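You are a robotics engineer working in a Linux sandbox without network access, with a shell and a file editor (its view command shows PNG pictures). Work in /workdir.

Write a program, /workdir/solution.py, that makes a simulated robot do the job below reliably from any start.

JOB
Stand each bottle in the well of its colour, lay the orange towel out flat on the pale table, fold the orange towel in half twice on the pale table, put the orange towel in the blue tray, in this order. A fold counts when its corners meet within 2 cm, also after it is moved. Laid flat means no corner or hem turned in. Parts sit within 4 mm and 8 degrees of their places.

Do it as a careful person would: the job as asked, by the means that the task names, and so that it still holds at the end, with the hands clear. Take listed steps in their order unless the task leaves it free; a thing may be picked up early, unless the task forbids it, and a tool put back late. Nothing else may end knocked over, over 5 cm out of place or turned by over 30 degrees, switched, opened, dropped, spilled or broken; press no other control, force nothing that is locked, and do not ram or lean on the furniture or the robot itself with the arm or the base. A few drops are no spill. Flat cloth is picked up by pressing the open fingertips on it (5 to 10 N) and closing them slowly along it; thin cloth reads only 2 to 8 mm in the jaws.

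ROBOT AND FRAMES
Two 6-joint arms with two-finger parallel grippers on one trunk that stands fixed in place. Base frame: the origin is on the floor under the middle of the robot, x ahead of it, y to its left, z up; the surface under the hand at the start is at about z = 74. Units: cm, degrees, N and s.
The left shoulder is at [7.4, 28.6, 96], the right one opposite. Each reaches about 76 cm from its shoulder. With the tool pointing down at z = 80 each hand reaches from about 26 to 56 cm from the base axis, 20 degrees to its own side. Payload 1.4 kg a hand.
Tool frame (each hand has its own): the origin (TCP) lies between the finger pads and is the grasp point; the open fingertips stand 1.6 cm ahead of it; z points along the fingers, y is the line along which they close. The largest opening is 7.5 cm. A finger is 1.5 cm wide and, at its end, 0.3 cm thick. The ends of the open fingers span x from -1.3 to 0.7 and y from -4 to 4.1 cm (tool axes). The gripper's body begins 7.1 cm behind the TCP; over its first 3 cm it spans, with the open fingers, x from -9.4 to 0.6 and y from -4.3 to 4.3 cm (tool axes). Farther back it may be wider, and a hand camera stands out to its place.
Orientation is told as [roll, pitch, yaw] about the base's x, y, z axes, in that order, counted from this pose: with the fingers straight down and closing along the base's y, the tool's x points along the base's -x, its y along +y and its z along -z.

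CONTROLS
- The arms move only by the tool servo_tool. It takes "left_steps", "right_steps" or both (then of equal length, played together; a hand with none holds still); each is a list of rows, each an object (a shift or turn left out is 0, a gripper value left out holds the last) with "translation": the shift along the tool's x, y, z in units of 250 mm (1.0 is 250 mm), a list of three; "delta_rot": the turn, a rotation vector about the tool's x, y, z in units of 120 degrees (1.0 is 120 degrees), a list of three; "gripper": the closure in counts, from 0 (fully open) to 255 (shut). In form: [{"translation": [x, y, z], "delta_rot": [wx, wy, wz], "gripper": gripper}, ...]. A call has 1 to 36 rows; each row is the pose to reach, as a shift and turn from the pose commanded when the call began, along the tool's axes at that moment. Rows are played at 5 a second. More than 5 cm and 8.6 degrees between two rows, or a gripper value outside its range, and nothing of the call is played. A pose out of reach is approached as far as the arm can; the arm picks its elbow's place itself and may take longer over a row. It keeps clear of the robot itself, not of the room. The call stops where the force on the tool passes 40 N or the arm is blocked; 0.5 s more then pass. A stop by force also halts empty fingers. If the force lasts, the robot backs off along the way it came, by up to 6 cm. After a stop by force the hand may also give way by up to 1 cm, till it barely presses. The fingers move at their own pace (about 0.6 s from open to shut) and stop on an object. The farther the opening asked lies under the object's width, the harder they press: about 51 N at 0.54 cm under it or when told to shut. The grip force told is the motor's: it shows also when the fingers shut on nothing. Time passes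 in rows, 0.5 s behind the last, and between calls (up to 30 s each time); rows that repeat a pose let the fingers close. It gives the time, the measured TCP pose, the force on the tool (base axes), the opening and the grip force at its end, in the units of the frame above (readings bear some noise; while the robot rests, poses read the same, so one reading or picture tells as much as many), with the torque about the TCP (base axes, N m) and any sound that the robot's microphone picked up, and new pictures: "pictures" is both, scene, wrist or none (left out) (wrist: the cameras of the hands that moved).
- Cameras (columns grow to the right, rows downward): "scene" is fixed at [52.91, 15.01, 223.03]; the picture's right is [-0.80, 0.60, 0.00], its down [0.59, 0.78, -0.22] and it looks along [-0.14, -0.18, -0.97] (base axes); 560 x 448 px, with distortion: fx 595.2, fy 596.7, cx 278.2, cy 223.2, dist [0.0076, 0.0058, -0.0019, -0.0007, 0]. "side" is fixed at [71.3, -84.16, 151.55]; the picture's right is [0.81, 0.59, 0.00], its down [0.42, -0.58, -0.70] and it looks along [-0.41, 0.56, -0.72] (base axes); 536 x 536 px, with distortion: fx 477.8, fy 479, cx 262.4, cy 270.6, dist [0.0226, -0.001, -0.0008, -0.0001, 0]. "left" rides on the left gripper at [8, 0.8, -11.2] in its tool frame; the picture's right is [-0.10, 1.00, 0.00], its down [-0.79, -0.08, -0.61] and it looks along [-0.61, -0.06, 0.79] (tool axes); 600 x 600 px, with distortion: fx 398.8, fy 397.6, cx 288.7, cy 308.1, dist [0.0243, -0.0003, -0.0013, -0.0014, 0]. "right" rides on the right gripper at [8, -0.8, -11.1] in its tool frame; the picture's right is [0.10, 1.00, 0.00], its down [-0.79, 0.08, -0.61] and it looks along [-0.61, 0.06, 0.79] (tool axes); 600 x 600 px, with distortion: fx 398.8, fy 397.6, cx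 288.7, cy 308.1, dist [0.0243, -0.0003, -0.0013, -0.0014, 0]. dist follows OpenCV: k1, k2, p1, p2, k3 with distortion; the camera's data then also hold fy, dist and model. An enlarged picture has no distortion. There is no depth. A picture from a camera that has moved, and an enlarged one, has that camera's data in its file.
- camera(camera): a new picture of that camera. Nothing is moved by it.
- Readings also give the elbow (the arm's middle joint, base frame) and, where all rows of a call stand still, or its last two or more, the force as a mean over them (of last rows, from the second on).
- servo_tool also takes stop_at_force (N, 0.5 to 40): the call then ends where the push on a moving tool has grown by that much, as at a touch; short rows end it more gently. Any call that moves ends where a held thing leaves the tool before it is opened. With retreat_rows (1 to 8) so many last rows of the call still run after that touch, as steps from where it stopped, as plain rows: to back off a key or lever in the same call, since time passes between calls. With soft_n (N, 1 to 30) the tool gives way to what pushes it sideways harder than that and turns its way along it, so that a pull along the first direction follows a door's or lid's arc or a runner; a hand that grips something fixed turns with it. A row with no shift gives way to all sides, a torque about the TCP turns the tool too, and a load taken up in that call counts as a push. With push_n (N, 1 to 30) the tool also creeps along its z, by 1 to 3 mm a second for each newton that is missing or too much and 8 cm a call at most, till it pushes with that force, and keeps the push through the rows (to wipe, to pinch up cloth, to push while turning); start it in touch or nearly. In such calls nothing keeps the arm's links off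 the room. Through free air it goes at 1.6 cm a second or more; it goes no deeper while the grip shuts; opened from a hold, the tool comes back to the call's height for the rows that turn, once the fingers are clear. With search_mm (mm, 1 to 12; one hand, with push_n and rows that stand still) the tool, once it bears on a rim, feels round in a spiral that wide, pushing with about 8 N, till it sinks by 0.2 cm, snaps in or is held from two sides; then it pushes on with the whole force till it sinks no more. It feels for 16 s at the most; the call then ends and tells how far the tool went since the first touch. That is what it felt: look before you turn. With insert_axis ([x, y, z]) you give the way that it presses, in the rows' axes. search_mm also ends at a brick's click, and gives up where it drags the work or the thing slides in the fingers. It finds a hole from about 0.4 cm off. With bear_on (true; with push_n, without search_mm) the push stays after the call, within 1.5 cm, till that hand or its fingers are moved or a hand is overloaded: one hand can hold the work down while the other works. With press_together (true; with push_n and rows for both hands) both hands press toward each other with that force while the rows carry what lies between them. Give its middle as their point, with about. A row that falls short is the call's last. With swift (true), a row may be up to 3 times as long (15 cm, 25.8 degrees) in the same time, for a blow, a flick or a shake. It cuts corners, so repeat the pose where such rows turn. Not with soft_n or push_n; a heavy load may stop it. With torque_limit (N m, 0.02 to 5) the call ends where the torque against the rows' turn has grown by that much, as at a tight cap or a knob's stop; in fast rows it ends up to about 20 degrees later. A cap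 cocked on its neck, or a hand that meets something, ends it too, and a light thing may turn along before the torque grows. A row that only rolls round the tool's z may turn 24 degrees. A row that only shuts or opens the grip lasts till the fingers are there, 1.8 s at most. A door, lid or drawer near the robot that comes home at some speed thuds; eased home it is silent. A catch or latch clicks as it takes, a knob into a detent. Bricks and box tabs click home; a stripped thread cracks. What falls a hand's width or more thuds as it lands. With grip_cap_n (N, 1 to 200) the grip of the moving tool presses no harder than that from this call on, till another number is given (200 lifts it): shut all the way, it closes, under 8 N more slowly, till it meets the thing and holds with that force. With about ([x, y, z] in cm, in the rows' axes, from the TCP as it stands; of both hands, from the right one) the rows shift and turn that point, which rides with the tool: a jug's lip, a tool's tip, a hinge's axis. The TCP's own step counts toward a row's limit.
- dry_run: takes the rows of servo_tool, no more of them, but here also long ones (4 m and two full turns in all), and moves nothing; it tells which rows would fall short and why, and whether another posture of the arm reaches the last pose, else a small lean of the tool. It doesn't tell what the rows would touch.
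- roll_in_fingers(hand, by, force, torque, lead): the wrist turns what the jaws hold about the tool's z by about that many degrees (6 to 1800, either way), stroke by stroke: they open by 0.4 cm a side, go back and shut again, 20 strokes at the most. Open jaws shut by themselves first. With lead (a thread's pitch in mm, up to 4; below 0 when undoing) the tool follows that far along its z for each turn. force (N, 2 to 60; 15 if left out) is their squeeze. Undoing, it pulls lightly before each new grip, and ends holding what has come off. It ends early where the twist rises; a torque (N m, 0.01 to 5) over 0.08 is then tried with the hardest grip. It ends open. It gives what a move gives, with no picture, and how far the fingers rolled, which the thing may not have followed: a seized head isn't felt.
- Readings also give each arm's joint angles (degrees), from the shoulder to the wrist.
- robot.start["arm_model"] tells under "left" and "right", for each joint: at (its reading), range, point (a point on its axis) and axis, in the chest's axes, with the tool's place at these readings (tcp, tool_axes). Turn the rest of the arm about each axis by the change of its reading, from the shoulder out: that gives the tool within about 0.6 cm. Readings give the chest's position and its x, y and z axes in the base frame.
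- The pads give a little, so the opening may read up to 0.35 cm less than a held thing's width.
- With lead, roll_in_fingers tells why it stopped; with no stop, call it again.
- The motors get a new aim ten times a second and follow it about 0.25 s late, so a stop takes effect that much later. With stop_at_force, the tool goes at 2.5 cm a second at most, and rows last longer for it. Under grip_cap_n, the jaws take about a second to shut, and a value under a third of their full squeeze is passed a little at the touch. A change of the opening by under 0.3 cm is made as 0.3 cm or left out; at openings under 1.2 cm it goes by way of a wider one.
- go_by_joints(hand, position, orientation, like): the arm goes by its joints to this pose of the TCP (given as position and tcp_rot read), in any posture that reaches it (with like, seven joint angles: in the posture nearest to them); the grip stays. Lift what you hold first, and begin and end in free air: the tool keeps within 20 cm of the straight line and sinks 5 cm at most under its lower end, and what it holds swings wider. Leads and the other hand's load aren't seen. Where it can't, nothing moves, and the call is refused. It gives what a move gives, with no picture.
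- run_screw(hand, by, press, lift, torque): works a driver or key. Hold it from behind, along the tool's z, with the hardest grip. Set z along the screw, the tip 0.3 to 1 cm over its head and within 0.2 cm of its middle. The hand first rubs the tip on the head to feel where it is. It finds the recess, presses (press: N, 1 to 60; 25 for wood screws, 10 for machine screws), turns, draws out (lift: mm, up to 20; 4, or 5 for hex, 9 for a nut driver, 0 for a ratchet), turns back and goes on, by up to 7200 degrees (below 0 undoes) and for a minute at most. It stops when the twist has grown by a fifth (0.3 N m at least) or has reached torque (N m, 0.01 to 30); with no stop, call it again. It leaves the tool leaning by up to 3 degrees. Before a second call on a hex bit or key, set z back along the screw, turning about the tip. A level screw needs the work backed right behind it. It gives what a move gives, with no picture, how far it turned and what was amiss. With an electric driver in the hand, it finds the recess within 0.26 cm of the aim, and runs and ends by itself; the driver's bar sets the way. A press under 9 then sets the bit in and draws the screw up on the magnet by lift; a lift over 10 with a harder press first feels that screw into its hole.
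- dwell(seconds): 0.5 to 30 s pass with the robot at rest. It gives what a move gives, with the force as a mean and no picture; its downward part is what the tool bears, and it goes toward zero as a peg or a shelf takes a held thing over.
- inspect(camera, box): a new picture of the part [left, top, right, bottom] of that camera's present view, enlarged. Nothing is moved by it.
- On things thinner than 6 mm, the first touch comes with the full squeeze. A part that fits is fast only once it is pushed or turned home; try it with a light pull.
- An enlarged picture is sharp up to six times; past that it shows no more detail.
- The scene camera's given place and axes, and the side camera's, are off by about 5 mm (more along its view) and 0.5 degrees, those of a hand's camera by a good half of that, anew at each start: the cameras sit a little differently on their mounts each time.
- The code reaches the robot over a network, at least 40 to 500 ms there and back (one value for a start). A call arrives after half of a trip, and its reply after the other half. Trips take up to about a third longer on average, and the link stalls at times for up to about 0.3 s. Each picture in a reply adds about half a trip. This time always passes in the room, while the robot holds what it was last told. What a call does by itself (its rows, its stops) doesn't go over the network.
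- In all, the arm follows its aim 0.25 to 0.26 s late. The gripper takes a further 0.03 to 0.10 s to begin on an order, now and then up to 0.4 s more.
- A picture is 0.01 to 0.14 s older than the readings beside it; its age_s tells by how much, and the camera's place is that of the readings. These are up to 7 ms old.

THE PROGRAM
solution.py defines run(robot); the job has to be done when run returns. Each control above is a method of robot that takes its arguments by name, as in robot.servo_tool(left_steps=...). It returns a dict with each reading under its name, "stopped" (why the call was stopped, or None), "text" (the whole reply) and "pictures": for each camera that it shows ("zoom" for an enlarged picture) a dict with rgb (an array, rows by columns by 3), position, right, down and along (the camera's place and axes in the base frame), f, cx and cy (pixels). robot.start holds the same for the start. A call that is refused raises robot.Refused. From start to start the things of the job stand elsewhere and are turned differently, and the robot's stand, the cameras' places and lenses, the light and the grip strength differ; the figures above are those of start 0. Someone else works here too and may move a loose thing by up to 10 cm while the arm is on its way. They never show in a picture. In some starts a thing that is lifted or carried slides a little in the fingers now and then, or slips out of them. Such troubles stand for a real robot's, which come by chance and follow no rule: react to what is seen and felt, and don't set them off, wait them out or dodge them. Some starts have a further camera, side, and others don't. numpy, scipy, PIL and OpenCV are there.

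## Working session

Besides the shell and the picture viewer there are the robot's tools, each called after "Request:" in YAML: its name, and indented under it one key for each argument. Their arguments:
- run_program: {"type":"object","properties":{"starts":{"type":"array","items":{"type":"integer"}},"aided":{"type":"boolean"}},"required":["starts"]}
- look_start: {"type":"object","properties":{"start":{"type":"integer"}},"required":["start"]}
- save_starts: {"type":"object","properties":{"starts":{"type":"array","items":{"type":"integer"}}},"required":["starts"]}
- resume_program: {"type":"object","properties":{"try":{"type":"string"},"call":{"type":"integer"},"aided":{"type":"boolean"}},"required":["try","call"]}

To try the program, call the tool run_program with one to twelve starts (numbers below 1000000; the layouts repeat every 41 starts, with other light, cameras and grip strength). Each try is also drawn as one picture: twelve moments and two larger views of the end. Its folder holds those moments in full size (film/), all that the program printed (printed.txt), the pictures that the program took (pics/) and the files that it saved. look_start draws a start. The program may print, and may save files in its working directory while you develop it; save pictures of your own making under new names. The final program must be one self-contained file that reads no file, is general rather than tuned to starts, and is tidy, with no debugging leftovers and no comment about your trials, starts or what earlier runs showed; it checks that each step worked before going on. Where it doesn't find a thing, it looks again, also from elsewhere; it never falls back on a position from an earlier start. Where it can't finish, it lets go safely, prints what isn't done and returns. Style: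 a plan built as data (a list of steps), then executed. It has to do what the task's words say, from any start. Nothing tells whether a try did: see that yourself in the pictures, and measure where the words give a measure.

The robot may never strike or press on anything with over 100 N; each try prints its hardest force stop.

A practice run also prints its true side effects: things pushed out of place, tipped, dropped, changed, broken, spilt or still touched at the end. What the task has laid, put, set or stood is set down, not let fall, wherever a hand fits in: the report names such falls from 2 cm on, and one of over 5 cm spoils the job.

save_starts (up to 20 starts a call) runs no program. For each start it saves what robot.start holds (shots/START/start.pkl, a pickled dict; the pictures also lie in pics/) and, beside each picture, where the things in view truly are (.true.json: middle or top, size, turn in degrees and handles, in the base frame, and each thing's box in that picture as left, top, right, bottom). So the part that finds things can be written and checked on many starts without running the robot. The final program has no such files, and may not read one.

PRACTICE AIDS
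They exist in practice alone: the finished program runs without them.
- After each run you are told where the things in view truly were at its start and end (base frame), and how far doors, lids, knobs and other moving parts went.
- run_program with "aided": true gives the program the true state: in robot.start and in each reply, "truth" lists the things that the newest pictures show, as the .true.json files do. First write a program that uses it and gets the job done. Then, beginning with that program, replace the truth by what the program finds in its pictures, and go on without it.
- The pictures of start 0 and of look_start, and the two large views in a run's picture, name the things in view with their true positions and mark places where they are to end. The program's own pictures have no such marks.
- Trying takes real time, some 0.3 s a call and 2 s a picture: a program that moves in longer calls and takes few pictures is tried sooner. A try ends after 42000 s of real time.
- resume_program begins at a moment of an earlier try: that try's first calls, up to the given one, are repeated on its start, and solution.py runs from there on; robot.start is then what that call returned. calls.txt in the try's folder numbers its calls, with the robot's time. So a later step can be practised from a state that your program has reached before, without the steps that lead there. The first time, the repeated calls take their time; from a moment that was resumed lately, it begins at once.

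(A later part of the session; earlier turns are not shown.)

```bash
cd /workdir && cat > /tmp/e2.py <<'EOF'
import sys; sys.path.insert(0,'/workdir/dev')
from ed import *
sub('p8_towel','''HALF_LENGTH, QUARTER_LENGTH = (20.0, 23.8), (8.8, 13.4)''','''HALF_LENGTH, QUARTER_LENGTH = (20.0, 23.8), (8.8, 13.4)
# Carrying bows the folded towel, and rounds off its ends.
STRIP_WIDTH, STRIP_RAGGEDNESS = (25.8, 31.6), 3.2''')
fn('p8_towel','is_quartered','''def is_quartered(room):
    """Whether the towel is folded twice, and does not lie over the tray's rim."""
    return (any(has_size(room, *sides, STRIP_RAGGEDNESS)
                for sides in itertools.permutations([STRIP_WIDTH, QUARTER_LENGTH]))
            and corners_meet(room) and not 0.1 < room.in_tray() < 0.97)
''')
sub('p8_towel','''    return [end.p for end in ends], pinches, dict.fromkeys(HANDS, then)''','''    return ends, pinches, dict.fromkeys(HANDS, then)''')
fn('p8_towel','put_in_tray','''def left_lying(view, end, side):
    """Whether a layer still lies on the table under a lifted end of the folded towel."""
    probes = placed(end, at_height(combinations(np.linspace(1.2, 2.4, 7), side * np.linspace(0.3, 3.3, 16)).T, 0.5))
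    dbg("left lying", side, np.mean(sample(coloured(view, "orange"), view.pixel(probes))))  #dbg
    return np.mean(sample(coloured(view, "orange"), view.pixel(probes))) > 0.35


def put_in_tray(rig, room):
    """Carry the folded towel by all the layers of both ends; those of a loose end would slide apart."""
    (ends, pinches, then), misses = end_pinches(room, room.tray), room.misses
    poses, pinned = take_corners(rig, room, [end.p for end in ends], pinches, then, 2)
    dbg("layers", [a.opening for a in rig.arms.values()], [a.tip - pinned[h] for h, a in rig.arms.items()])  #dbg
    held, arc = taut_line(rig, poses, pinned, 0.6)
    obstacles = room.obstacles(but=["tray"]) + tray_walls(room.tray)
    line, missed = over_tray(room.tray), False
    if misses < 3:
        missed = any(left_lying(rig.hand_view(hand), end, side) for (hand, side), end in zip(HANDS.items(), ends))
    if missed:
        line, room.misses = held, misses + 1
        print("A layer of the towel was left lying; putting the others back.")
    else:
        carry(rig, arc(held, [(-1, 9), (-5, 10)]) + arc(line, [(2.5, 10)]), obstacles, 0.3, speed=9)
        dbg_hold(rig, True)  #dbg
        carry(rig, arc(line, [(1.2, 6)]), obstacles, 0.3, speed=6)
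    carry(rig, arc(line, [(0.3, 3.2), (0, 2.6)]), obstacles, 0.3, speed=6)
    dbg_side(rig, 18)  #dbg
    let_go(rig, {hand: side * line.R[:, 1] for hand, side in HANDS.items()}, obstacles)
    survey_towel(rig, room)
    dbg("IN TRAY", room.in_tray(), local(room.tray, room.towel.points).min(0), local(room.tray, room.towel.points).max(0))  #dbg
''')
EOF
python3 /tmp/e2.py && python3 dev/build.py all && cat > dev/c4.py <<'EOF'
import sys,os,glob,re,ast; sys.path.insert(0,'/workdir/dev')
from v import views
from sol import *
import sol
out=[]
for d in sorted(sum((glob.glob(f'/workdir/runs/{r}*') for r in sys.argv[1:]),[])):
    run=os.path.basename(d);L=open(d+'/log.txt').read().split('\n');num=lambda l:int(l[1:l.index(' ')])
    ns=[num(l) for l in L if 'PHASE lifted' in l]
    if not ns: continue
    V=views(run);by={v.n:v for v in V}
    for n in ns:
        sc=[v for v in V if v.n<n and v.name=='scene'][-1];sh=fit_sheet(find_towel(sc,lambda p:np.zeros(len(p),bool),2.4))
        ends=[edge_between(*sh.corners[p]) for p in ([3,0],[1,2])]
        for (h,s),e,v in zip(HANDS.items(),ends,(by[n-1],by[n])):
            probes = placed(e, at_height(combinations(np.linspace(1.2, 2.4, 7), s * np.linspace(0.3, 3.3, 16)).T, 0.5))
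            out.append('%s:%d%s=%.2f'%(run.split('start')[1],n,h[0],np.mean(sample(coloured(v, "orange"), v.pixel(probes)))))
print(' '.join(out))
EOF
python3 dev/c4.py 082; python3 dev/u1.py 082 | cut -c1-200 | head -50; grep -h -A2 "TOWEL area" runs/082_start2[18]/log.txt | grep -v TRUE | tail -30 | cut -c1-200
```

```text
2866 lines
18:248l=0.00 18:248r=0.00 18:270l=0.00 18:270r=0.00 18:292l=0.60 18:292r=0.00 19:134l=0.04 19:134r=0.00 19:156l=0.00 19:156r=0.00 19:178l=0.00 19:178r=0.00 19:200l=0.07 19:200r=0.00 19:222l=0.79 19:222r=0.00 19:244l=0.00 19:244r=0.00 19:278l=0.00 19:278r=0.00 21:184l=0.00 21:184r=0.00 21:206l=0.00 21:206r=0.00 21:238l=0.00 21:238r=0.00 21:260l=0.00 21:260r=0.00 23:192l=0.00 23:192r=0.00 24:211l=0.01 24:211r=0.00 25:162l=0.00 25:162r=0.00 25:184l=0.00 25:184r=0.00 26:220l=0.01 26:220r=0.00 26:242l=0.00 26:242r=0.00 26:264l=0.00 26:264r=0.00 27:185l=0.00 27:185r=0.00 27:207l=0.00 27:207r=0.00 28:235l=0.00 28:235r=0.00 28:257l=0.00 28:257r=0.00 28:284l=0.00 28:284r=0.00 28:306l=0.00 28:306r=0.00 28:340l=0.01 28:340r=0.00 29:144l=0.12 29:144r=0.00 29:166l=0.00 29:166r=0.05 29:189l=0.00 29:189r=0.15
082/19 [] 268 [48.1 -2.8] lean 0.02 0.11 drag -0.26 0.08 jaw [1.15, 0.88] 
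        L[-1.8  0.7][ 0.0  0.0] 1.9 R[-1.3  1.3][-0.1  1.2] 1.8  -> L[ 0.0  1.1][ 0.8  0.6] 1.1 R[-1.3  1.0][ 0.3  1.3] 1.6 
082/23 [] 181 [ 53.2 -18.8] lean 0.32 0.27 drag 1.58 1.02 jaw [0.82, 0.85] 
        L[-0.4  0.1][ 0.0  0.0] 0.4 R[ 0.0 -0.5][ 0.0  0.0] 0.5  -> L[ 0.3 -0.5][ 0.0  0.0] 0.6 R[-0.1 -1.1][ 0.0  0.0] 1.1 
082/24 [] 200 [ 52.2 -18.0] lean 0.43 0.1 drag 1.88 0.16 jaw [0.95, 1.5] 
        L[-0.9  0.3][-0.5  0.9] 1.1 R[-0.2 -0.1][ 0.0  0.0] 0.2  -> L[ 0.3  0.1][ 0.7  0.3] 0.7 R[-0.5 -0.2][ 0.7 -0.7] 1.3 
082/28 [] 330 [ 49.4 -14.4] lean 0.16 0.07 drag 0.5 -0.02 jaw [1.39, 1.44] 
        L[-0.3 -0.1][ 0.0  0.0] 0.3 R[ 0.5 -0.3][ 0.5 -0.3] 0.6  -> L[-0.2 -0.1][ 0.0  0.0] 0.3 R[ 0.5  0.1][ 0.5  0.1] 0.5 
--
[215 465s] TOWEL area 328.58 at [ 49.05 -14.39] 5.93 sides [29.42 10.83 29.53 10.72] ragged 0.87 flaws [0.9, 1.1, 35.6, 1.6, 1.6]
[215 465s] TOP 0.92 [0.46 0.92] [0.2  0.25] [0.18 0.94] [0.15 0.3 ] 4 1.21
--
[220 470s] TOWEL area 328.64 at [ 49.07 -14.41] 5.52 sides [29.42 10.83 29.53 10.72] ragged 0.89 flaws [1.3, 1.0, 1.7, 1.4]
[220 470s] TOP 0.92 [0.5 1. ] [0.2  0.27] [0.15 0.98] [0.14 0.27] 4 1.21
--
[225 474s] TOWEL area 328.85 at [ 49.11 -14.4 ] 5.88 sides [29.59 10.84 29.39 10.8 ] ragged 0.88 flaws [0.9, 1.0, 1.8, 0.9]
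[225 474s] TOP 0.92 [0.45 0.94] [0.22 0.27] [0.16 1.01] [0.15 0.27] 4 1.21
--
[247 506s] TOWEL area 324.13 at [ 32.18 -16.25] 6.67 sides [29.16 10.83 28.5  11.01] ragged 0.76 flaws [0.4, 1.2, 30.3, 0.7, 2.1]
[247 506s] TOP 0.93 [0.44 0.4 ] [-0.17  0.3 ] [0.26 0.97] [0.31 0.29] 4 1.21
--
[269 539s] TOWEL area 325.05 at [ 48.71 -14.  ] 8.45 sides [29.37 10.34 28.86 11.01] ragged 0.86 flaws [0.5, 2.2, 1.6, 3.4]
[269 539s] TOP 0.92 [0.65 0.3 ] [0.25 0.25] [0.16 1.04] [0.23 0.27] 4 1.21
--
[274 543s] TOWEL area 325.24 at [ 48.67 -13.97] 8.37 sides [29.23 10.48 28.7  11.13] ragged 0.87 flaws [0.4, 2.7, 0.4, 3.0]
[274 543s] TOP 0.92 [0.68 0.32] [0.27 0.25] [0.16 1.03] [0.24 0.27] 4 1.21
--
[296 575s] TOWEL area 340.15 at [ 32.25 -16.56] 4.91 sides [28.37 10.11 28.76 11.87] ragged 1.74 flaws [0.2, 2.5, 331.2, 5.1, 19.2, 1.7]
[296 575s] TOP 0.88 [2.1  0.18] [-0.08  0.31] [0.28 0.71] [0.28 0.27] 4 1.21
--
[318 608s] TOWEL area 335.49 at [ 48.69 -14.37] 8.37 sides [27.87 10.35 28.94 12.24] ragged 1.34 flaws [1.0, 1.3, 35.7, 2.5, 2.9]
[318 608s] TOP 0.88 [2.08 0.13] [-0.02  0.24] [0.17 0.88] [0.19 0.27] 4 1.21
--
[330 629s] TOWEL area 335.06 at [ 48.68 -14.36] 8.59 sides [27.85 10.33 28.94 12.26] ragged 1.36 flaws [0.9, 1.6, 34.4, 2.8, 2.6]
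[330 629s] TOP 0.88 [2.12 0.16] [-0.05  0.24] [0.17 0.89] [0.16 0.27] 4 1.21
--
[352 662s] TOWEL area 344.99 at [ 31.75 -24.48] 11.67 sides [28.19 10.43 28.77 12.47] ragged 1.42 flaws [2.0, 3.0, 28.2, 4.0, 1.3]
[352 662s] TOP 0.87 [ 2.3  -0.01] [-0.17  0.28] [0.31 0.41] [0.29 0.3 ] 4 1.21
```

```bash
cd /workdir && cat > src/gj.py <<'EOF'
def run(robot):
    rig = Rig(robot)
    for hand in HANDS:
        arm = rig.arms[hand]
        for k, like in enumerate(([*arm.joints[:3], 60, *arm.joints[4:]], None)):
            goal = arm.read.p + 3 * UP + 2 * unit((shoulder(hand) - arm.read.p) * [-1, -1, 0])
            angles = Rotation.from_matrix(arm.read.R @ FINGERS_DOWN).as_euler("xyz", degrees=True)
            kw = dict(hand=hand, position=goal.tolist(), orientation=angles.tolist())
            if like: kw['like'] = like
            try:
                r = rig.call("go_by_joints", **kw); print(kw, 'OK', r['text'][:300].replace('\n', ' | '))
            except Trouble as t: print(kw, t)
EOF
python3 dev/build.py gj; grep -n "bend\|elbow" src/cy2.py src/cyc.py; grep -h -i "elbow" runs/082*/log.txt | head
```

```text
2877 lines
src/cy2.py:56:    rig.bend_elbow('left');dbg('ELBOW',arm.joints,arm.pose.p,_S['last']['text'][-300:])
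[291 484s] ELBOW [7.1, 47.2, 0.0, 47.3, 87.0, 89.3, 6.9] [47.81 24.86 93.88]
[292 484s] ELBOW [7.1, 47.2, 0.0, 47.3, 87.0, 89.3, 6.9] [47.81 24.86 93.88] 1
right_elbow: [6.37, -30.51, 122.4]
[205 411s] ELBOW [5.4, 47.0, 0.0, 48.4, 84.9, 91.9, 6.8] [47.71 25.24 93.54]
[206 411s] ELBOW [5.4, 47.0, 0.0, 48.4, 84.9, 91.9, 6.8] [47.71 25.24 93.54] ip_width: 5.47
right_elbow: [6.79, -30.9, 122.4]
[224 391s] ELBOW [3.7, 48.5, 0.0, 46.6, 86.9, 88.5, 6.0] [47.69 25.12 93.69]
[225 391s] ELBOW [3.7, 48.5, 0.0, 46.6, 86.9, 88.5, 6.0] [47.69 25.12 93.69] rip_width: 5.53
right_elbow: [6.01, -30.5, 122.4]
[353 666s] ELBOW [6.7, 47.1, 0.0, 46.6, 84.7, 89.9, 4.6] [47.65 25.09 93.8 ]
```

Request:
run_program:
  starts: [0]

```text
start 0: the program ran to its end; ended at 2 s after 4 calls; force stops 0; side effects: none; picture: runs/084_start0/film.png
truly, at the start (base frame, cm): white bottle holder middle [39.1, 22.4, 76.3], turned -88.0 degrees; green treatment bottle middle [20.4, 13.5, 75.4], turned 95.0 degrees; blue treatment bottle middle [32.5, 32.6, 78.9], turned 27.0 degrees; yellow treatment bottle middle [28.9, 11.7, 78.9], turned -88.0 degrees; purple treatment bottle middle [28.6, 22.1, 78.9], turned -88.0 degrees; red treatment bottle middle [20.2, 16.4, 75.4], turned -82.0 degrees; orange towel middle [33.4, -22.4, 76.4], its own corners [[42.5, -24.1, 74.3], [39.5, -13.2, 74.3], [32.8, -9.0, 74.3], [20.2, -30.2, 74.5]], 28% lying open; pale table top [50.0, -29.2, 74.0], turned 90.0 degrees; towel tray top [32.7, -45.9, 74.4], turned -67.0 degrees; small project board middle [34.1, 22.2, 74.4], turned -88.0 degrees; blue tray middle [32.7, -45.9, 75.7], turned -67.0 degrees
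truly, at the end (base frame, cm): white bottle holder middle [39.1, 22.4, 76.3], turned -88.0 degrees; green treatment bottle middle [20.4, 13.5, 75.4], turned 95.0 degrees; blue treatment bottle middle [32.5, 32.6, 78.9], turned 27.0 degrees; yellow treatment bottle middle [28.9, 11.7, 78.9], turned -88.0 degrees; purple treatment bottle middle [28.6, 22.1, 78.9], turned -88.0 degrees; red treatment bottle middle [20.2, 16.4, 75.4], turned -82.0 degrees; orange towel middle [33.4, -22.4, 76.4], its own corners [[42.5, -24.1, 74.3], [39.5, -13.2, 74.3], [32.8, -9.0, 74.3], [20.2, -30.2, 74.5]], 28% lying open; pale table top [50.0, -29.2, 74.0], turned 90.0 degrees; towel tray top [32.7, -45.9, 74.4], turned -67.0 degrees; small project board middle [34.1, 22.2, 74.4], turned -88.0 degrees; blue tray middle [32.7, -45.9, 75.7], turned -67.0 degrees
{'hand': 'left', 'position': [28.24707128166241, 2.1064101501823203, 100.38], 'orientation': [0.4, 0.0, -0.20000000000000004], 'like': [46.1, 21.1, 0.0, 60, 78.3, 90.2, 45.9]} OK time: 1.0 | left_position: [28.24, 2.14, 100.37] | left_tcp_rot: [0.3, -0.1, -0.4] | left_force: [-2.0, 3.2, -1.4] | left_torque: [-0.04, 0.02, -0.01] | left_grip_width: 7.51 | left_finger_force: 0.0 | left_joint angles: [46.4, 26.8, 0.0, 65.9, 87.5, 90.2, 46.1] | left_elbow: [15.61, 19.91, 119.61] | right_position: 
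{'hand': 'left', 'position': [29.48774734360112, 0.5769495956507531, 103.37], 'orientation': [0.29999999999999993, -0.09999999999999377, -0.39999999999999997]} go_by_joints was refused: it found no way there; nothing moved
{'hand': 'right', 'position': [34.25578364318629, -22.080224713759407, 106.06], 'orientation': [0.29999999999999993, -0.2000000000000003, 0.09999999999999999], 'like': [13.4, 10.4, 0.0, 60, 87.7, 89.7, 13.3]} go_by_joints was refused: it found no way there; nothing moved
{'hand': 'right', 'position': [34.25578364318629, -22.080224713759407, 106.06], 'orientation': [0.29999999999999993, -0.2000000000000003, 0.09999999999999999]} go_by_joints was refused: it found no way there; nothing moved
```

```bash
cd /workdir && cat > /tmp/e3.py <<'EOF'
import sys; sys.path.insert(0,'/workdir/dev')
from ed import *
sub('p1_base','''        goal = arm.read.p + 9 * UP + 7 * unit((shoulder(hand) - arm.read.p) * [1, 1, 0])
        angles = Rotation.from_matrix(arm.read.R @ FINGERS_DOWN).as_euler("xyz", degrees=True)''','''        goal = arm.command(shifted(arm.pose, 9 * UP + 7 * unit((shoulder(hand) - arm.read.p) * [1, 1, 0])))
        angles = Rotation.from_matrix(goal.R @ FINGERS_DOWN).as_euler("xyz", degrees=True)''')
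sub('p1_base','position=goal.tolist()','position=goal.p.tolist()')
EOF
python3 /tmp/e3.py && python3 dev/build.py all && python3 -m pyflakes dev/sol.py 2>/dev/null | head; cp -r src src_bak085
```

```text
2866 lines
```

Request:
run_program:
  starts: [65,66,67,68,69,70,41,55,58,59,61,64]
  aided: true

```text
start 65: the program ran to its end; ended at 501 s after 298 calls; force stops 0; side effects: none; picture: runs/085_start65/film.png
truly, at the start (base frame, cm): white bottle holder middle [45.7, 13.1, 76.3], turned 102.0 degrees; green treatment bottle middle [46.9, 30.3, 78.9], turned 97.0 degrees; blue treatment bottle middle [24.8, 24.9, 75.4], turned 87.0 degrees; yellow treatment bottle middle [35.4, 34.4, 78.9], turned -10.0 degrees; purple treatment bottle middle [34.8, 29.0, 78.9], turned -81.0 degrees; red treatment bottle middle [30.2, 18.9, 78.9], turned 81.0 degrees; orange towel middle [47.3, -17.3, 76.4], its own corners [[56.1, -16.3, 74.3], [48.5, -6.7, 74.3], [46.3, -6.0, 76.0], [36.9, -27.5, 74.4]], 25% lying open; pale table top [55.0, -29.2, 74.0], turned 90.0 degrees; towel tray top [44.3, -46.4, 74.4], turned -89.0 degrees; small project board middle [38.8, 22.9, 74.4], turned -93.0 degrees; blue tray middle [44.3, -46.4, 75.7], turned -89.0 degrees
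truly, at the end (base frame, cm): white bottle holder middle [45.7, 13.1, 76.3], turned 102.0 degrees; green treatment bottle middle [47.5, 3.6, 79.4], turned 62.0 degrees; blue treatment bottle middle [46.7, 8.2, 79.4], turned -34.0 degrees; yellow treatment bottle middle [45.8, 13.2, 79.4], turned -45.0 degrees; purple treatment bottle middle [44.8, 17.9, 79.4], turned -102.0 degrees; red treatment bottle middle [43.7, 22.5, 79.4], turned 105.0 degrees; orange towel middle [43.2, -43.9, 75.6], its own corners [[57.5, -38.0, 75.3], [29.0, -38.3, 75.6], [30.2, -38.5, 75.0], [57.5, -37.9, 74.7]], 26% lying open; pale table top [55.0, -29.2, 74.0], turned 90.0 degrees; towel tray top [43.5, -46.1, 74.4], turned -91.0 degrees; blue tray middle [43.5, -46.1, 75.7], turned -91.0 degrees; small project board middle [38.8, 22.9, 74.4], turned -93.0 degrees
The job is done.

start 66: the program ran to its end; ended at 680 s after 354 calls; force stops 0; side effects: none; picture: runs/085_start66/film.png
truly, at the start (base frame, cm): white bottle holder middle [39.8, 26.2, 76.3], turned -88.0 degrees; green treatment bottle middle [30.5, 34.9, 78.9], turned -8.0 degrees; blue treatment bottle middle [21.0, 14.1, 75.4], turned -83.0 degrees; yellow treatment bottle middle [32.0, 15.0, 78.9], turned -72.0 degrees; purple treatment bottle middle [20.4, 27.3, 75.4], turned 93.0 degrees; red treatment bottle middle [30.1, 25.8, 78.9], turned 69.0 degrees; orange towel middle [33.2, -14.8, 76.2], its own corners [[42.5, -13.6, 74.3], [34.8, -4.2, 74.3], [26.6, -3.5, 77.4], [23.4, -24.1, 74.5]], 30% lying open; pale table top [50.0, -24.3, 74.0], turned 90.0 degrees; towel tray top [40.6, -44.9, 74.4], turned -103.0 degrees; small project board middle [34.9, 26.1, 74.4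], turned -88.0 degrees; blue tray middle [40.6, -44.9, 75.7], turned -103.0 degrees
truly, at the end (base frame, cm): white bottle holder middle [39.9, 26.2, 76.3], turned -88.0 degrees; green treatment bottle middle [39.6, 35.8, 79.4], turned -7.0 degrees; blue treatment bottle middle [39.6, 31.0, 79.4], turned 106.0 degrees; yellow treatment bottle middle [39.9, 26.3, 79.4], turned -58.0 degrees; purple treatment bottle middle [40.0, 21.4, 79.4], turned -59.0 degrees; red treatment bottle middle [40.0, 16.7, 79.4], turned 56.0 degrees; orange towel middle [41.4, -41.9, 75.6], its own corners [[57.1, -40.7, 74.7], [28.8, -33.3, 74.7], [28.4, -33.3, 75.2], [56.9, -41.1, 75.2]], 27% lying open; pale table top [50.0, -24.3, 74.0], turned 90.0 degrees; towel tray top [40.7, -44.6, 74.4], turned -104.0 degrees; blue tray middle [40.7, -44.6, 75.7], turned -104.0 degrees; small project board middle [34.9, 26.1, 74.4], turned -88.0 degrees
lay the towel out flat: the hanging towel's end cannot be made out
The job is done.

start 67: the program ran to its end; ended at 720 s after 382 calls; force stops 0; side effects: none; picture: runs/085_start67/film.png
truly, at the start (base frame, cm): white bottle holder middle [38.1, 20.2, 76.3], turned -87.0 degrees; green treatment bottle middle [19.2, 27.8, 75.4], turned -87.0 degrees; blue treatment bottle middle [27.1, 30.1, 78.9], turned -87.0 degrees; yellow treatment bottle middle [31.0, 19.7, 78.9], turned -12.0 degrees; purple treatment bottle middle [29.5, 13.8, 78.9], turned 177.0 degrees; red treatment bottle middle [27.2, 8.6, 78.9], turned 5.0 degrees; orange towel middle [36.3, -28.0, 76.7], its own corners [[45.1, -30.3, 74.3], [40.6, -19.2, 74.3], [34.9, -14.8, 74.3], [25.7, -39.2, 74.7]], 28% lying open; pale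 table top [50.0, -34.3, 74.0], turned 90.0 degrees; towel tray top [33.5, -46.3, 74.4], turned -109.0 degrees; small project board middle [33.1, 20.0, 74.4], turned -87.0 degrees; blue tray middle [33.5, -46.3, 75.7], turned -109.0 degrees
truly, at the end (base frame, cm): white bottle holder middle [38.2, 20.1, 76.3], turned -87.0 degrees; green treatment bottle middle [37.6, 29.5, 79.4], turned -43.0 degrees; blue treatment bottle middle [38.0, 24.8, 79.4], turned 152.0 degrees; yellow treatment bottle middle [38.3, 20.1, 79.4], turned 21.0 degrees; purple treatment bottle middle [38.3, 15.3, 79.4], turned -165.0 degrees; red treatment bottle middle [38.5, 10.6, 79.4], turned 5.0 degrees; orange towel middle [34.1, -42.9, 75.7], its own corners [[48.5, -43.4, 74.7], [21.4, -34.7, 74.8], [23.1, -32.6, 74.8], [50.0, -43.4, 75.3]], 28% lying open; pale table top [50.0, -34.3, 74.0], turned 90.0 degrees; towel tray top [33.1, -45.5, 74.4], turned -111.0 degrees; blue tray middle [33.1, -45.5, 75.7], turned -111.0 degrees; small project board middle [33.1, 19.9, 74.4], turned -87.0 degrees
stand each bottle in its well: stopped in row 3 (left hand): the held thing left the tool; the commanded pose is now the measured one
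lay the towel out flat: the hanging towel's end cannot be made out
The job is done.

start 68: the program ran to its end; ended at 803 s after 428 calls; force stops 0; side effects: none; picture: runs/085_start68/film.png
truly, at the start (base frame, cm): white bottle holder middle [44.4, 26.0, 76.3], turned -80.0 degrees; green treatment bottle middle [29.1, 31.2, 78.9], turned 153.0 degrees; blue treatment bottle middle [33.4, 50.6, 75.4], turned 0.0 degrees; yellow treatment bottle middle [31.9, 25.5, 78.9], turned 109.0 degrees; purple treatment bottle middle [23.8, 46.1, 75.4], turned 82.0 degrees; red treatment bottle middle [36.5, 35.4, 78.9], turned -89.0 degrees; orange towel middle [41.8, -8.2, 76.1], its own corners [[51.3, -9.9, 74.3], [45.9, 0.8, 74.3], [40.3, 4.2, 76.9], [29.7, -17.6, 74.4]], 29% lying open; pale table top [55.0, -19.2, 74.0], turned 90.0 degrees; towel tray top [37.2, -36.5, 74.4], turned -114.0 degrees; small project board middle [37.5, 32.0, 74.4], turned -90.0 degrees; blue tray middle [37.2, -36.5, 75.7], turned -114.0 degrees
truly, at the end (base frame, cm): white bottle holder middle [44.4, 26.0, 76.3], turned -80.0 degrees; green treatment bottle middle [42.8, 35.5, 79.4], turned 164.0 degrees; blue treatment bottle middle [43.4, 30.8, 79.4], turned -139.0 degrees; yellow treatment bottle middle [44.2, 26.2, 79.4], turned 104.0 degrees; purple treatment bottle middle [45.1, 21.1, 79.4], turned -175.0 degrees; red treatment bottle middle [46.0, 16.4, 79.4], turned -79.0 degrees; orange towel middle [38.0, -34.0, 75.7], its own corners [[27.2, -23.5, 75.2], [53.9, -35.4, 75.4], [52.8, -36.4, 74.7], [26.8, -23.8, 74.7]], 27% lying open; pale table top [55.0, -19.2, 74.0], turned 90.0 degrees; towel tray top [36.6, -36.1, 74.4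], turned -115.0 degrees; blue tray middle [36.6, -36.1, 75.7], turned -115.0 degrees
stand each bottle in its well: stopped in row 4 (left hand): the held thing left the tool; the commanded pose is now the measured one
stand each bottle in its well: stopped in row 1 (left hand): the held thing left the tool; the commanded pose is now the measured one
stand each bottle in its well: stopped in row 12 (left hand): the held thing left the tool; the commanded pose is now the measured one
The job is done.

start 69: the program ran to its end; ended at 937 s after 464 calls; force stops 0; side effects: none; picture: runs/085_start69/film.png
truly, at the start (base frame, cm): white bottle holder middle [45.5, 28.4, 76.3], turned -103.0 degrees; green treatment bottle middle [37.0, 8.6, 75.4], turned 179.0 degrees; blue treatment bottle middle [35.1, 26.4, 78.9], turned 70.0 degrees; yellow treatment bottle middle [24.1, 16.4, 75.5], turned 87.0 degrees; purple treatment bottle middle [23.9, 28.3, 75.4], turned 91.0 degrees; red treatment bottle middle [36.8, 17.4, 78.9], turned 18.0 degrees; orange towel middle [45.8, -17.0, 76.2], its own corners [[54.7, -17.6, 74.3], [48.7, -6.8, 74.3], [40.3, -5.7, 78.7], [35.6, -28.3, 74.3]], 29% lying open; pale table top [55.0, -29.2, 74.0], turned 90.0 degrees; towel tray top [35.6, -43.0, 74.4], turned -82.0 degrees; small project board middle [37.7, 25.6, 74.4], turned -91.0 degrees; blue tray middle [35.6, -43.0, 75.7], turned -82.0 degrees
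truly, at the end (base frame, cm): white bottle holder middle [45.5, 28.4, 76.3], turned -103.0 degrees; green treatment bottle middle [47.5, 37.6, 79.4], turned 3.0 degrees; blue treatment bottle middle [46.6, 33.0, 79.4], turned 88.0 degrees; yellow treatment bottle middle [45.5, 28.4, 79.4], turned 2.0 degrees; purple treatment bottle middle [44.3, 23.6, 79.4], turned 123.0 degrees; red treatment bottle middle [43.3, 19.1, 79.4], turned 22.0 degrees; orange towel middle [34.8, -40.1, 75.6], its own corners [[49.1, -33.1, 75.2], [20.2, -36.6, 75.4], [19.6, -37.1, 74.7], [48.2, -34.1, 74.7]], 27% lying open; pale table top [55.0, -29.2, 74.0], turned 90.0 degrees; towel tray top [34.8, -42.8, 74.4], turned -84.0 degrees; blue tray middle [34.8, -42.8, 75.7], turned -84.0 degrees; small project board middle [37.7, 25.6, 74.4], turned -91.0 degrees
lay the towel out flat: the left hand missed the hanging towel's end
The job is done.

start 70: the program ran to its end; ended at 567 s after 341 calls; force stops 0; side effects: none; picture: runs/085_start70/film.png
truly, at the start (base frame, cm): white bottle holder middle [39.5, 19.3, 76.3], turned -97.0 degrees; green treatment bottle middle [33.9, 37.0, 78.9], turned 67.0 degrees; blue treatment bottle middle [32.0, 42.4, 78.9], turned -90.0 degrees; yellow treatment bottle middle [23.2, 22.7, 75.4], turned -89.0 degrees; purple treatment bottle middle [36.6, 44.2, 78.9], turned -72.0 degrees; red treatment bottle middle [52.7, 34.8, 75.5], turned 86.0 degrees; orange towel middle [41.2, -3.8, 76.1], its own corners [[50.6, -5.4, 74.3], [44.8, 4.8, 74.3], [39.5, 6.7, 78.4], [28.2, -11.7, 74.5]], 30% lying open; pale table top [55.0, -19.2, 74.0], turned 90.0 degrees; towel tray top [37.3, -38.7, 74.4], turned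 -84.0 degrees; small project board middle [37.5, 32.0, 74.4], turned -90.0 degrees; blue tray middle [37.3, -38.7, 75.7], turned -84.0 degrees
truly, at the end (base frame, cm): white bottle holder middle [39.5, 19.4, 76.3], turned -97.0 degrees; green treatment bottle middle [40.7, 29.0, 79.4], turned 57.0 degrees; blue treatment bottle middle [40.2, 24.0, 79.4], turned -157.0 degrees; yellow treatment bottle middle [39.6, 19.3, 79.4], turned 67.0 degrees; purple treatment bottle middle [39.1, 14.6, 79.4], turned -112.0 degrees; red treatment bottle middle [38.5, 9.8, 79.4], turned -36.0 degrees; orange towel middle [37.0, -35.7, 75.6], its own corners [[51.0, -29.4, 75.3], [22.0, -31.5, 75.3], [21.8, -31.6, 74.7], [51.0, -29.0, 74.7]], 27% lying open; pale table top [55.0, -19.2, 74.0], turned 90.0 degrees; towel tray top [36.9, -38.5, 74.4], turned -86.0 degrees; blue tray middle [36.9, -38.5, 75.7], turned -86.0 degrees; small project board middle [37.5, 32.0, 74.4], turned -90.0 degrees; folded teal t-shirt middle [37.9, -81.9, 76.9], turned -89.0 degrees; folded teal t-shirt middle [39.6, -81.4, 74.9], turned -91.0 degrees
stand each bottle in its well: the blue bottle does not go into its well
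Not done: leave the towel in the tray with its corners within 2 cm

start 41: the program ran to its end; ended at 765 s after 396 calls; force stops 0; side effects: none; picture: runs/085_start41/film.png
truly, at the start (base frame, cm): white bottle holder middle [39.1, 22.4, 76.3], turned -88.0 degrees; green treatment bottle middle [20.4, 13.5, 75.4], turned 95.0 degrees; blue treatment bottle middle [32.5, 32.6, 78.9], turned 27.0 degrees; yellow treatment bottle middle [28.9, 11.7, 78.9], turned -88.0 degrees; purple treatment bottle middle [28.6, 22.1, 78.9], turned -88.0 degrees; red treatment bottle middle [20.2, 16.4, 75.4], turned -82.0 degrees; orange towel middle [33.4, -22.4, 76.4], its own corners [[42.5, -24.1, 74.3], [39.5, -13.2, 74.3], [32.8, -9.0, 74.3], [20.2, -30.2, 74.5]], 28% lying open; pale table top [50.0, -29.2, 74.0], turned 90.0 degrees; towel tray top [32.7, -45.9, 74.4], turned -67.0 degrees; small project board middle [34.1, 22.2, 74.4], turned -88.0 degrees; blue tray middle [32.7, -45.9, 75.7], turned -67.0 degrees
truly, at the end (base frame, cm): white bottle holder middle [39.1, 22.4, 76.3], turned -88.0 degrees; green treatment bottle middle [38.7, 31.9, 79.4], turned -178.0 degrees; blue treatment bottle middle [39.1, 27.1, 79.4], turned 72.0 degrees; yellow treatment bottle middle [39.2, 22.3, 79.4], turned -58.0 degrees; purple treatment bottle middle [39.3, 17.5, 79.4], turned -88.0 degrees; red treatment bottle middle [39.6, 12.7, 79.4], turned -74.0 degrees; orange towel middle [32.0, -42.7, 75.6], its own corners [[44.1, -33.5, 74.7], [17.0, -43.0, 75.5], [17.3, -42.1, 75.9], [45.1, -33.5, 75.5]], 28% lying open; pale table top [50.0, -29.2, 74.0], turned 90.0 degrees; towel tray top [33.0, -45.5, 74.4], turned -69.0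 degrees; blue tray middle [33.0, -45.5, 75.7], turned -69.0 degrees; small project board middle [34.1, 22.2, 74.4], turned -88.0 degrees
stand each bottle in its well: stopped in row 4 (left hand): the held thing left the tool; the commanded pose is now the measured one
lay the towel out flat: the right hand missed the hanging towel's end
The job is done.

start 55: the program ran to its end; ended at 1303 s after 584 calls; force stops 0; side effects: towel tray was pushed out of place; drip towel is still touched; picture: runs/085_start55/film.png
truly, at the start (base frame, cm): white bottle holder middle [42.6, 20.3, 76.3], turned -87.0 degrees; green treatment bottle middle [32.3, 14.6, 78.9], turned -87.0 degrees; blue treatment bottle middle [31.6, 30.2, 78.9], turned -87.0 degrees; yellow treatment bottle middle [29.8, 9.0, 78.9], turned 96.0 degrees; purple treatment bottle middle [29.1, 19.8, 78.9], turned 142.0 degrees; red treatment bottle middle [31.8, 25.0, 78.9], turned -87.0 degrees; orange towel middle [45.4, -13.8, 76.1], its own corners [[54.4, -14.0, 74.3], [48.1, -3.2, 74.3], [39.8, -0.7, 77.1], [34.8, -24.2, 74.4]], 29% lying open; pale table top [55.0, -29.2, 74.0], turned 90.0 degrees; towel tray top [36.6, -40.0, 74.4], turned -95.0 degrees; small project board middle [37.6, 20.1, 74.4], turned -87.0 degrees; blue tray middle [36.6, -40.0, 75.7], turned -95.0 degrees
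truly, at the end (base frame, cm): white bottle holder middle [42.6, 20.3, 76.3], turned -87.0 degrees; green treatment bottle middle [42.3, 29.8, 79.4], turned -57.0 degrees; blue treatment bottle middle [42.5, 25.1, 79.4], turned -86.0 degrees; yellow treatment bottle middle [42.8, 20.5, 79.4], turned -130.0 degrees; purple treatment bottle middle [42.8, 15.4, 79.4], turned 142.0 degrees; red treatment bottle middle [43.2, 10.9, 79.4], turned -101.0 degrees; orange towel middle [43.1, -16.5, 75.6], its own corners [[45.5, -8.1, 74.3], [26.3, 0.6, 76.7], [57.1, -29.0, 74.3], [63.9, -28.2, 75.0]], 36% lying open; pale table top [55.0, -29.2, 74.0], turned 90.0 degrees; towel tray top [35.8, -45.8, 74.4], turned -97.0 degrees; small project board middle [37.6, 20.1, 74.4], turned -87.0 degrees; blue tray middle [35.8, -45.8, 75.7], turned -97.0 degrees
lay the towel out flat: the hanging towel's end cannot be made out
lay the towel out flat: the towel's corners are out of reach
lay the towel out flat: stopped in row 20 (left hand): the held thing left the tool; the commanded pose is now the measured one
lay the towel out flat: no tip of the towel is in reach
capped

start 58: the program ran to its end; ended at 638 s after 355 calls; force stops 0; side effects: none; picture: runs/085_start58/film.png
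truly, at the start (base frame, cm): white bottle holder middle [37.5, 29.3, 76.3], turned -98.0 degrees; green treatment bottle middle [24.3, 22.0, 78.9], turned 172.0 degrees; blue treatment bottle middle [32.2, 48.5, 75.4], turned 169.0 degrees; yellow treatment bottle middle [31.6, 28.9, 78.9], turned 94.0 degrees; purple treatment bottle middle [19.5, 37.9, 75.4], turned 79.0 degrees; red treatment bottle middle [19.8, 45.7, 75.4], turned -103.0 degrees; orange towel middle [38.1, -8.9, 76.2], its own corners [[47.1, -9.6, 74.3], [41.1, 1.4, 74.3], [32.4, 3.1, 77.9], [28.3, -19.0, 74.3]], 29% lying open; pale table top [50.0, -19.2, 74.0], turned 90.0 degrees; towel tray top [36.4, -46.1, 74.4], turned -106.0 degrees; small project board middle [32.6, 30.0, 74.4], turned -98.0 degrees; blue tray middle [36.4, -46.1, 75.7], turned -106.0 degrees
truly, at the end (base frame, cm): white bottle holder middle [37.5, 29.3, 76.3], turned -98.0 degrees; green treatment bottle middle [39.0, 38.9, 79.4], turned -151.0 degrees; blue treatment bottle middle [38.3, 33.8, 79.4], turned -143.0 degrees; yellow treatment bottle middle [37.4, 29.3, 79.4], turned 89.0 degrees; purple treatment bottle middle [36.8, 24.7, 79.4], turned -111.0 degrees; red treatment bottle middle [36.3, 19.6, 79.4], turned 82.0 degrees; orange towel middle [36.8, -42.9, 75.6], its own corners [[25.2, -33.3, 75.2], [52.5, -42.6, 74.9], [51.1, -42.8, 74.7], [24.0, -34.1, 74.9]], 28% lying open; pale table top [50.0, -19.2, 74.0], turned 90.0 degrees; towel tray top [35.8, -45.3, 74.4], turned -108.0 degrees; small project board middle [32.6, 30.0, 74.4], turned -98.0 degrees; blue tray middle [35.8, -45.3, 75.7], turned -108.0 degrees
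The job is done.

start 59: the program ran to its end; ended at 1371 s after 873 calls; force stops 22, the hardest at 63 N; side effects: drip towel is still touched; picture: runs/085_start59/film.png
truly, at the start (base frame, cm): white bottle holder middle [35.8, 23.0, 76.3], turned 87.0 degrees; green treatment bottle middle [19.3, 13.7, 75.4], turned 92.0 degrees; blue treatment bottle middle [22.1, 35.2, 75.4], turned 6.0 degrees; yellow treatment bottle middle [27.0, 4.9, 78.9], turned -140.0 degrees; purple treatment bottle middle [26.7, 24.6, 78.9], turned 30.0 degrees; red treatment bottle middle [28.4, 10.5, 78.9], turned 60.0 degrees; orange towel middle [40.0, -17.4, 76.2], its own corners [[49.5, -16.5, 74.3], [41.9, -6.8, 74.3], [33.6, -4.4, 74.3], [30.3, -27.2, 74.4]], 31% lying open; pale table top [50.0, -34.2, 74.0], turned 90.0 degrees; towel tray top [40.9, -53.8, 74.4], turned -99.0 degrees; small project board middle [32.7, 17.7, 74.4], turned -88.0 degrees; blue tray middle [40.9, -53.8, 75.7], turned -99.0 degrees
truly, at the end (base frame, cm): white bottle holder middle [36.0, 23.1, 76.3], turned 88.0 degrees; green treatment bottle middle [20.2, 10.0, 75.6], turned 87.0 degrees; blue treatment bottle middle [35.6, 18.4, 79.4], turned 43.0 degrees; yellow treatment bottle middle [35.9, 23.2, 79.4], turned -108.0 degrees; purple treatment bottle middle [36.1, 27.8, 79.4], turned 118.0 degrees; red treatment bottle middle [36.4, 32.5, 79.4], turned 104.0 degrees; orange towel middle [53.7, -13.2, 76.9], its own corners [[52.8, -17.6, 77.7], [50.8, -5.1, 74.3], [51.4, -9.6, 74.3], [44.3, -9.8, 76.0]], 19% lying open; pale table top [50.0, -34.2, 74.0], turned 90.0 degrees; towel tray top [40.9, -53.8, 74.4], turned -99.0 degrees; small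 project board middle [32.8, 17.7, 74.4], turned -88.0 degrees; blue tray middle [40.9, -53.8, 75.7], turned -99.0 degrees
ach bottle in its well: the bottle holder is not in sight
stand each bottle in its well: the bottle holder is not in sight
stand each bottle in its well: stopped in row 5 (left hand): the force on the tool passed its limit at 58 N (the readings are from after the stop); the commanded pose is now the measured one
stand each bottle in its well: the bottle holder is not in sight
stand each bottle in its well: the bottle holder is not in sight
stand each bottle in its well: the bottle holder is not in sight
stand each bottle in its well: stopped in row 5 (left hand): the force on the tool passed its limit at 45 N (the readings are from after the stop); the commanded pose is now the measured one
stand each bottle in its well: the bottle holder is not in sight
stand each bottle in its well: the bottle holder is not in sight
stand each bottle in its well: the bottle holder is not in sight
stand each bottle in its well: stopped in row 5 (left hand): the force on the tool passed its limit at 56 N (the readings are from after the stop); the commanded pose is now the measured one
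stand each bottle in its well: the bottle holder is not in sight
stand each bottle in its well: the bottle holder is not in sight
stand each bottle in its well: the bottle holder is not in sight
stand each bottle in its well: stopped in row 5 (left hand): the force on the tool passed its limit at 47 N (the readings are from after the stop); the commanded pose is now the measured one
stand each bottle in its well: the bottle holder is not in sight
stand each bottle in its well: the bottle holder is not in sight
stand each bottle in its well: the bottle holder is not in sight
stand each bottle in its well: stopped in row 5 (left hand): the force on the tool passed its limit at 55 N (the readings are from after the stop); the commanded pose is now the measured one
stand each bottle in its well: the bottle holder is not in sight
stand each bottle in its well: the bottle holder is not in sight
stand each bottle in its well: the bottle holder is not in sight
stand each bottle in its well: stopped in row 5 (left hand): the force on the tool passed its limit at 46 N (the readings are from after the stop); the commanded pose is now the measured one
stand each bottle in its well: the bottle holder is not in sight
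stand each bottle in its well: the bottle holder is not in sight
stand each bottle in its well: the bottle holder is not in sight
lay the towel out flat: the right hand holds no cloth
capped

start 61: the program ran to its end; ended at 886 s after 481 calls; force stops 2, the hardest at 40 N; side effects: none; picture: runs/085_start61/film.png
truly, at the start (base frame, cm): white bottle holder middle [41.0, 15.8, 76.3], turned -105.0 degrees; green treatment bottle middle [31.8, 24.8, 78.9], turned -128.0 degrees; blue treatment bottle middle [31.4, 37.1, 78.9], turned 108.0 degrees; yellow treatment bottle middle [29.3, 10.1, 75.4], turned 173.0 degrees; purple treatment bottle middle [21.1, 29.8, 75.4], turned 79.0 degrees; red treatment bottle middle [31.9, 30.8, 78.9], turned -135.0 degrees; orange towel middle [39.6, -14.1, 76.1], its own corners [[49.0, -13.9, 74.3], [41.8, -4.0, 74.3], [35.1, -0.5, 74.5], [26.5, -21.8, 74.5]], 29% lying open; pale table top [50.0, -24.3, 74.0], turned 90.0 degrees; towel tray top [39.7, -42.5, 74.4], turned -90.0 degrees; small project board middle [34.4, 27.4, 74.4], turned -97.0 degrees; blue tray middle [39.7, -42.5, 75.7], turned -90.0 degrees
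truly, at the end (base frame, cm): white bottle holder middle [40.9, 15.8, 76.3], turned -105.0 degrees; green treatment bottle middle [43.2, 24.9, 79.4], turned -155.0 degrees; blue treatment bottle middle [42.2, 20.5, 79.4], turned 64.0 degrees; yellow treatment bottle middle [40.8, 15.8, 79.4], turned -179.0 degrees; purple treatment bottle middle [39.5, 11.1, 79.4], turned 136.0 degrees; red treatment bottle middle [38.3, 6.5, 79.4], turned -180.0 degrees; orange towel middle [38.5, -40.1, 75.6], its own corners [[53.4, -36.1, 75.3], [24.1, -34.1, 75.4], [24.9, -35.6, 74.7], [53.9, -35.5, 74.7]], 27% lying open; pale table top [50.0, -24.3, 74.0], turned 90.0 degrees; towel tray top [38.6, -43.1, 74.4], turned -92.0 degrees; small project board middle [34.4, 27.3, 74.4], turned -97.0 degrees; blue tray middle [38.6, -43.1, 75.7], turned -92.0 degrees
stand each bottle in its well: the green bottle does not go into its well
The job is done.

start 64: the program ran to its end; ended at 596 s after 324 calls; force stops 0; side effects: none; picture: runs/085_start64/film.png
truly, at the start (base frame, cm): white bottle holder middle [44.9, 12.0, 76.3], turned 101.0 degrees; green treatment bottle middle [24.0, 18.5, 75.4], turned 84.0 degrees; blue treatment bottle middle [34.3, 27.2, 78.9], turned 164.0 degrees; yellow treatment bottle middle [28.8, 11.3, 78.9], turned 88.0 degrees; purple treatment bottle middle [35.2, 13.5, 78.9], turned 137.0 degrees; red treatment bottle middle [23.3, 26.6, 75.4], turned -91.0 degrees; orange towel middle [47.0, -17.9, 76.4], its own corners [[56.3, -18.4, 74.3], [50.3, -8.3, 74.3], [41.7, -5.5, 76.6], [36.8, -27.6, 74.4]], 27% lying open; pale table top [55.0, -34.3, 74.0], turned 90.0 degrees; towel tray top [37.5, -57.2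, 74.4], turned -109.0 degrees; small project board middle [37.8, 14.7, 74.4], turned -94.0 degrees; blue tray middle [37.5, -57.2, 75.7], turned -109.0 degrees
truly, at the end (base frame, cm): white bottle holder middle [44.9, 12.0, 76.3], turned 102.0 degrees; green treatment bottle middle [46.8, 2.5, 79.4], turned -50.0 degrees; blue treatment bottle middle [45.8, 7.3, 79.4], turned 132.0 degrees; yellow treatment bottle middle [45.0, 11.8, 79.4], turned 100.0 degrees; purple treatment bottle middle [44.0, 16.5, 79.4], turned 147.0 degrees; red treatment bottle middle [42.9, 21.3, 79.4], turned 162.0 degrees; orange towel middle [37.3, -54.3, 75.7], its own corners [[52.4, -54.4, 75.2], [25.0, -45.0, 75.2], [24.7, -45.7, 74.7], [52.3, -54.6, 74.7]], 26% lying open; pale table top [55.0, -34.3, 74.0], turned 90.0 degrees; towel tray top [36.6, -56.5, 74.4], turned -112.0 degrees; small project board middle [37.8, 14.7, 74.4], turned -94.0 degrees; blue tray middle [36.6, -56.5, 75.7], turned -112.0 degrees
The job is done.
```

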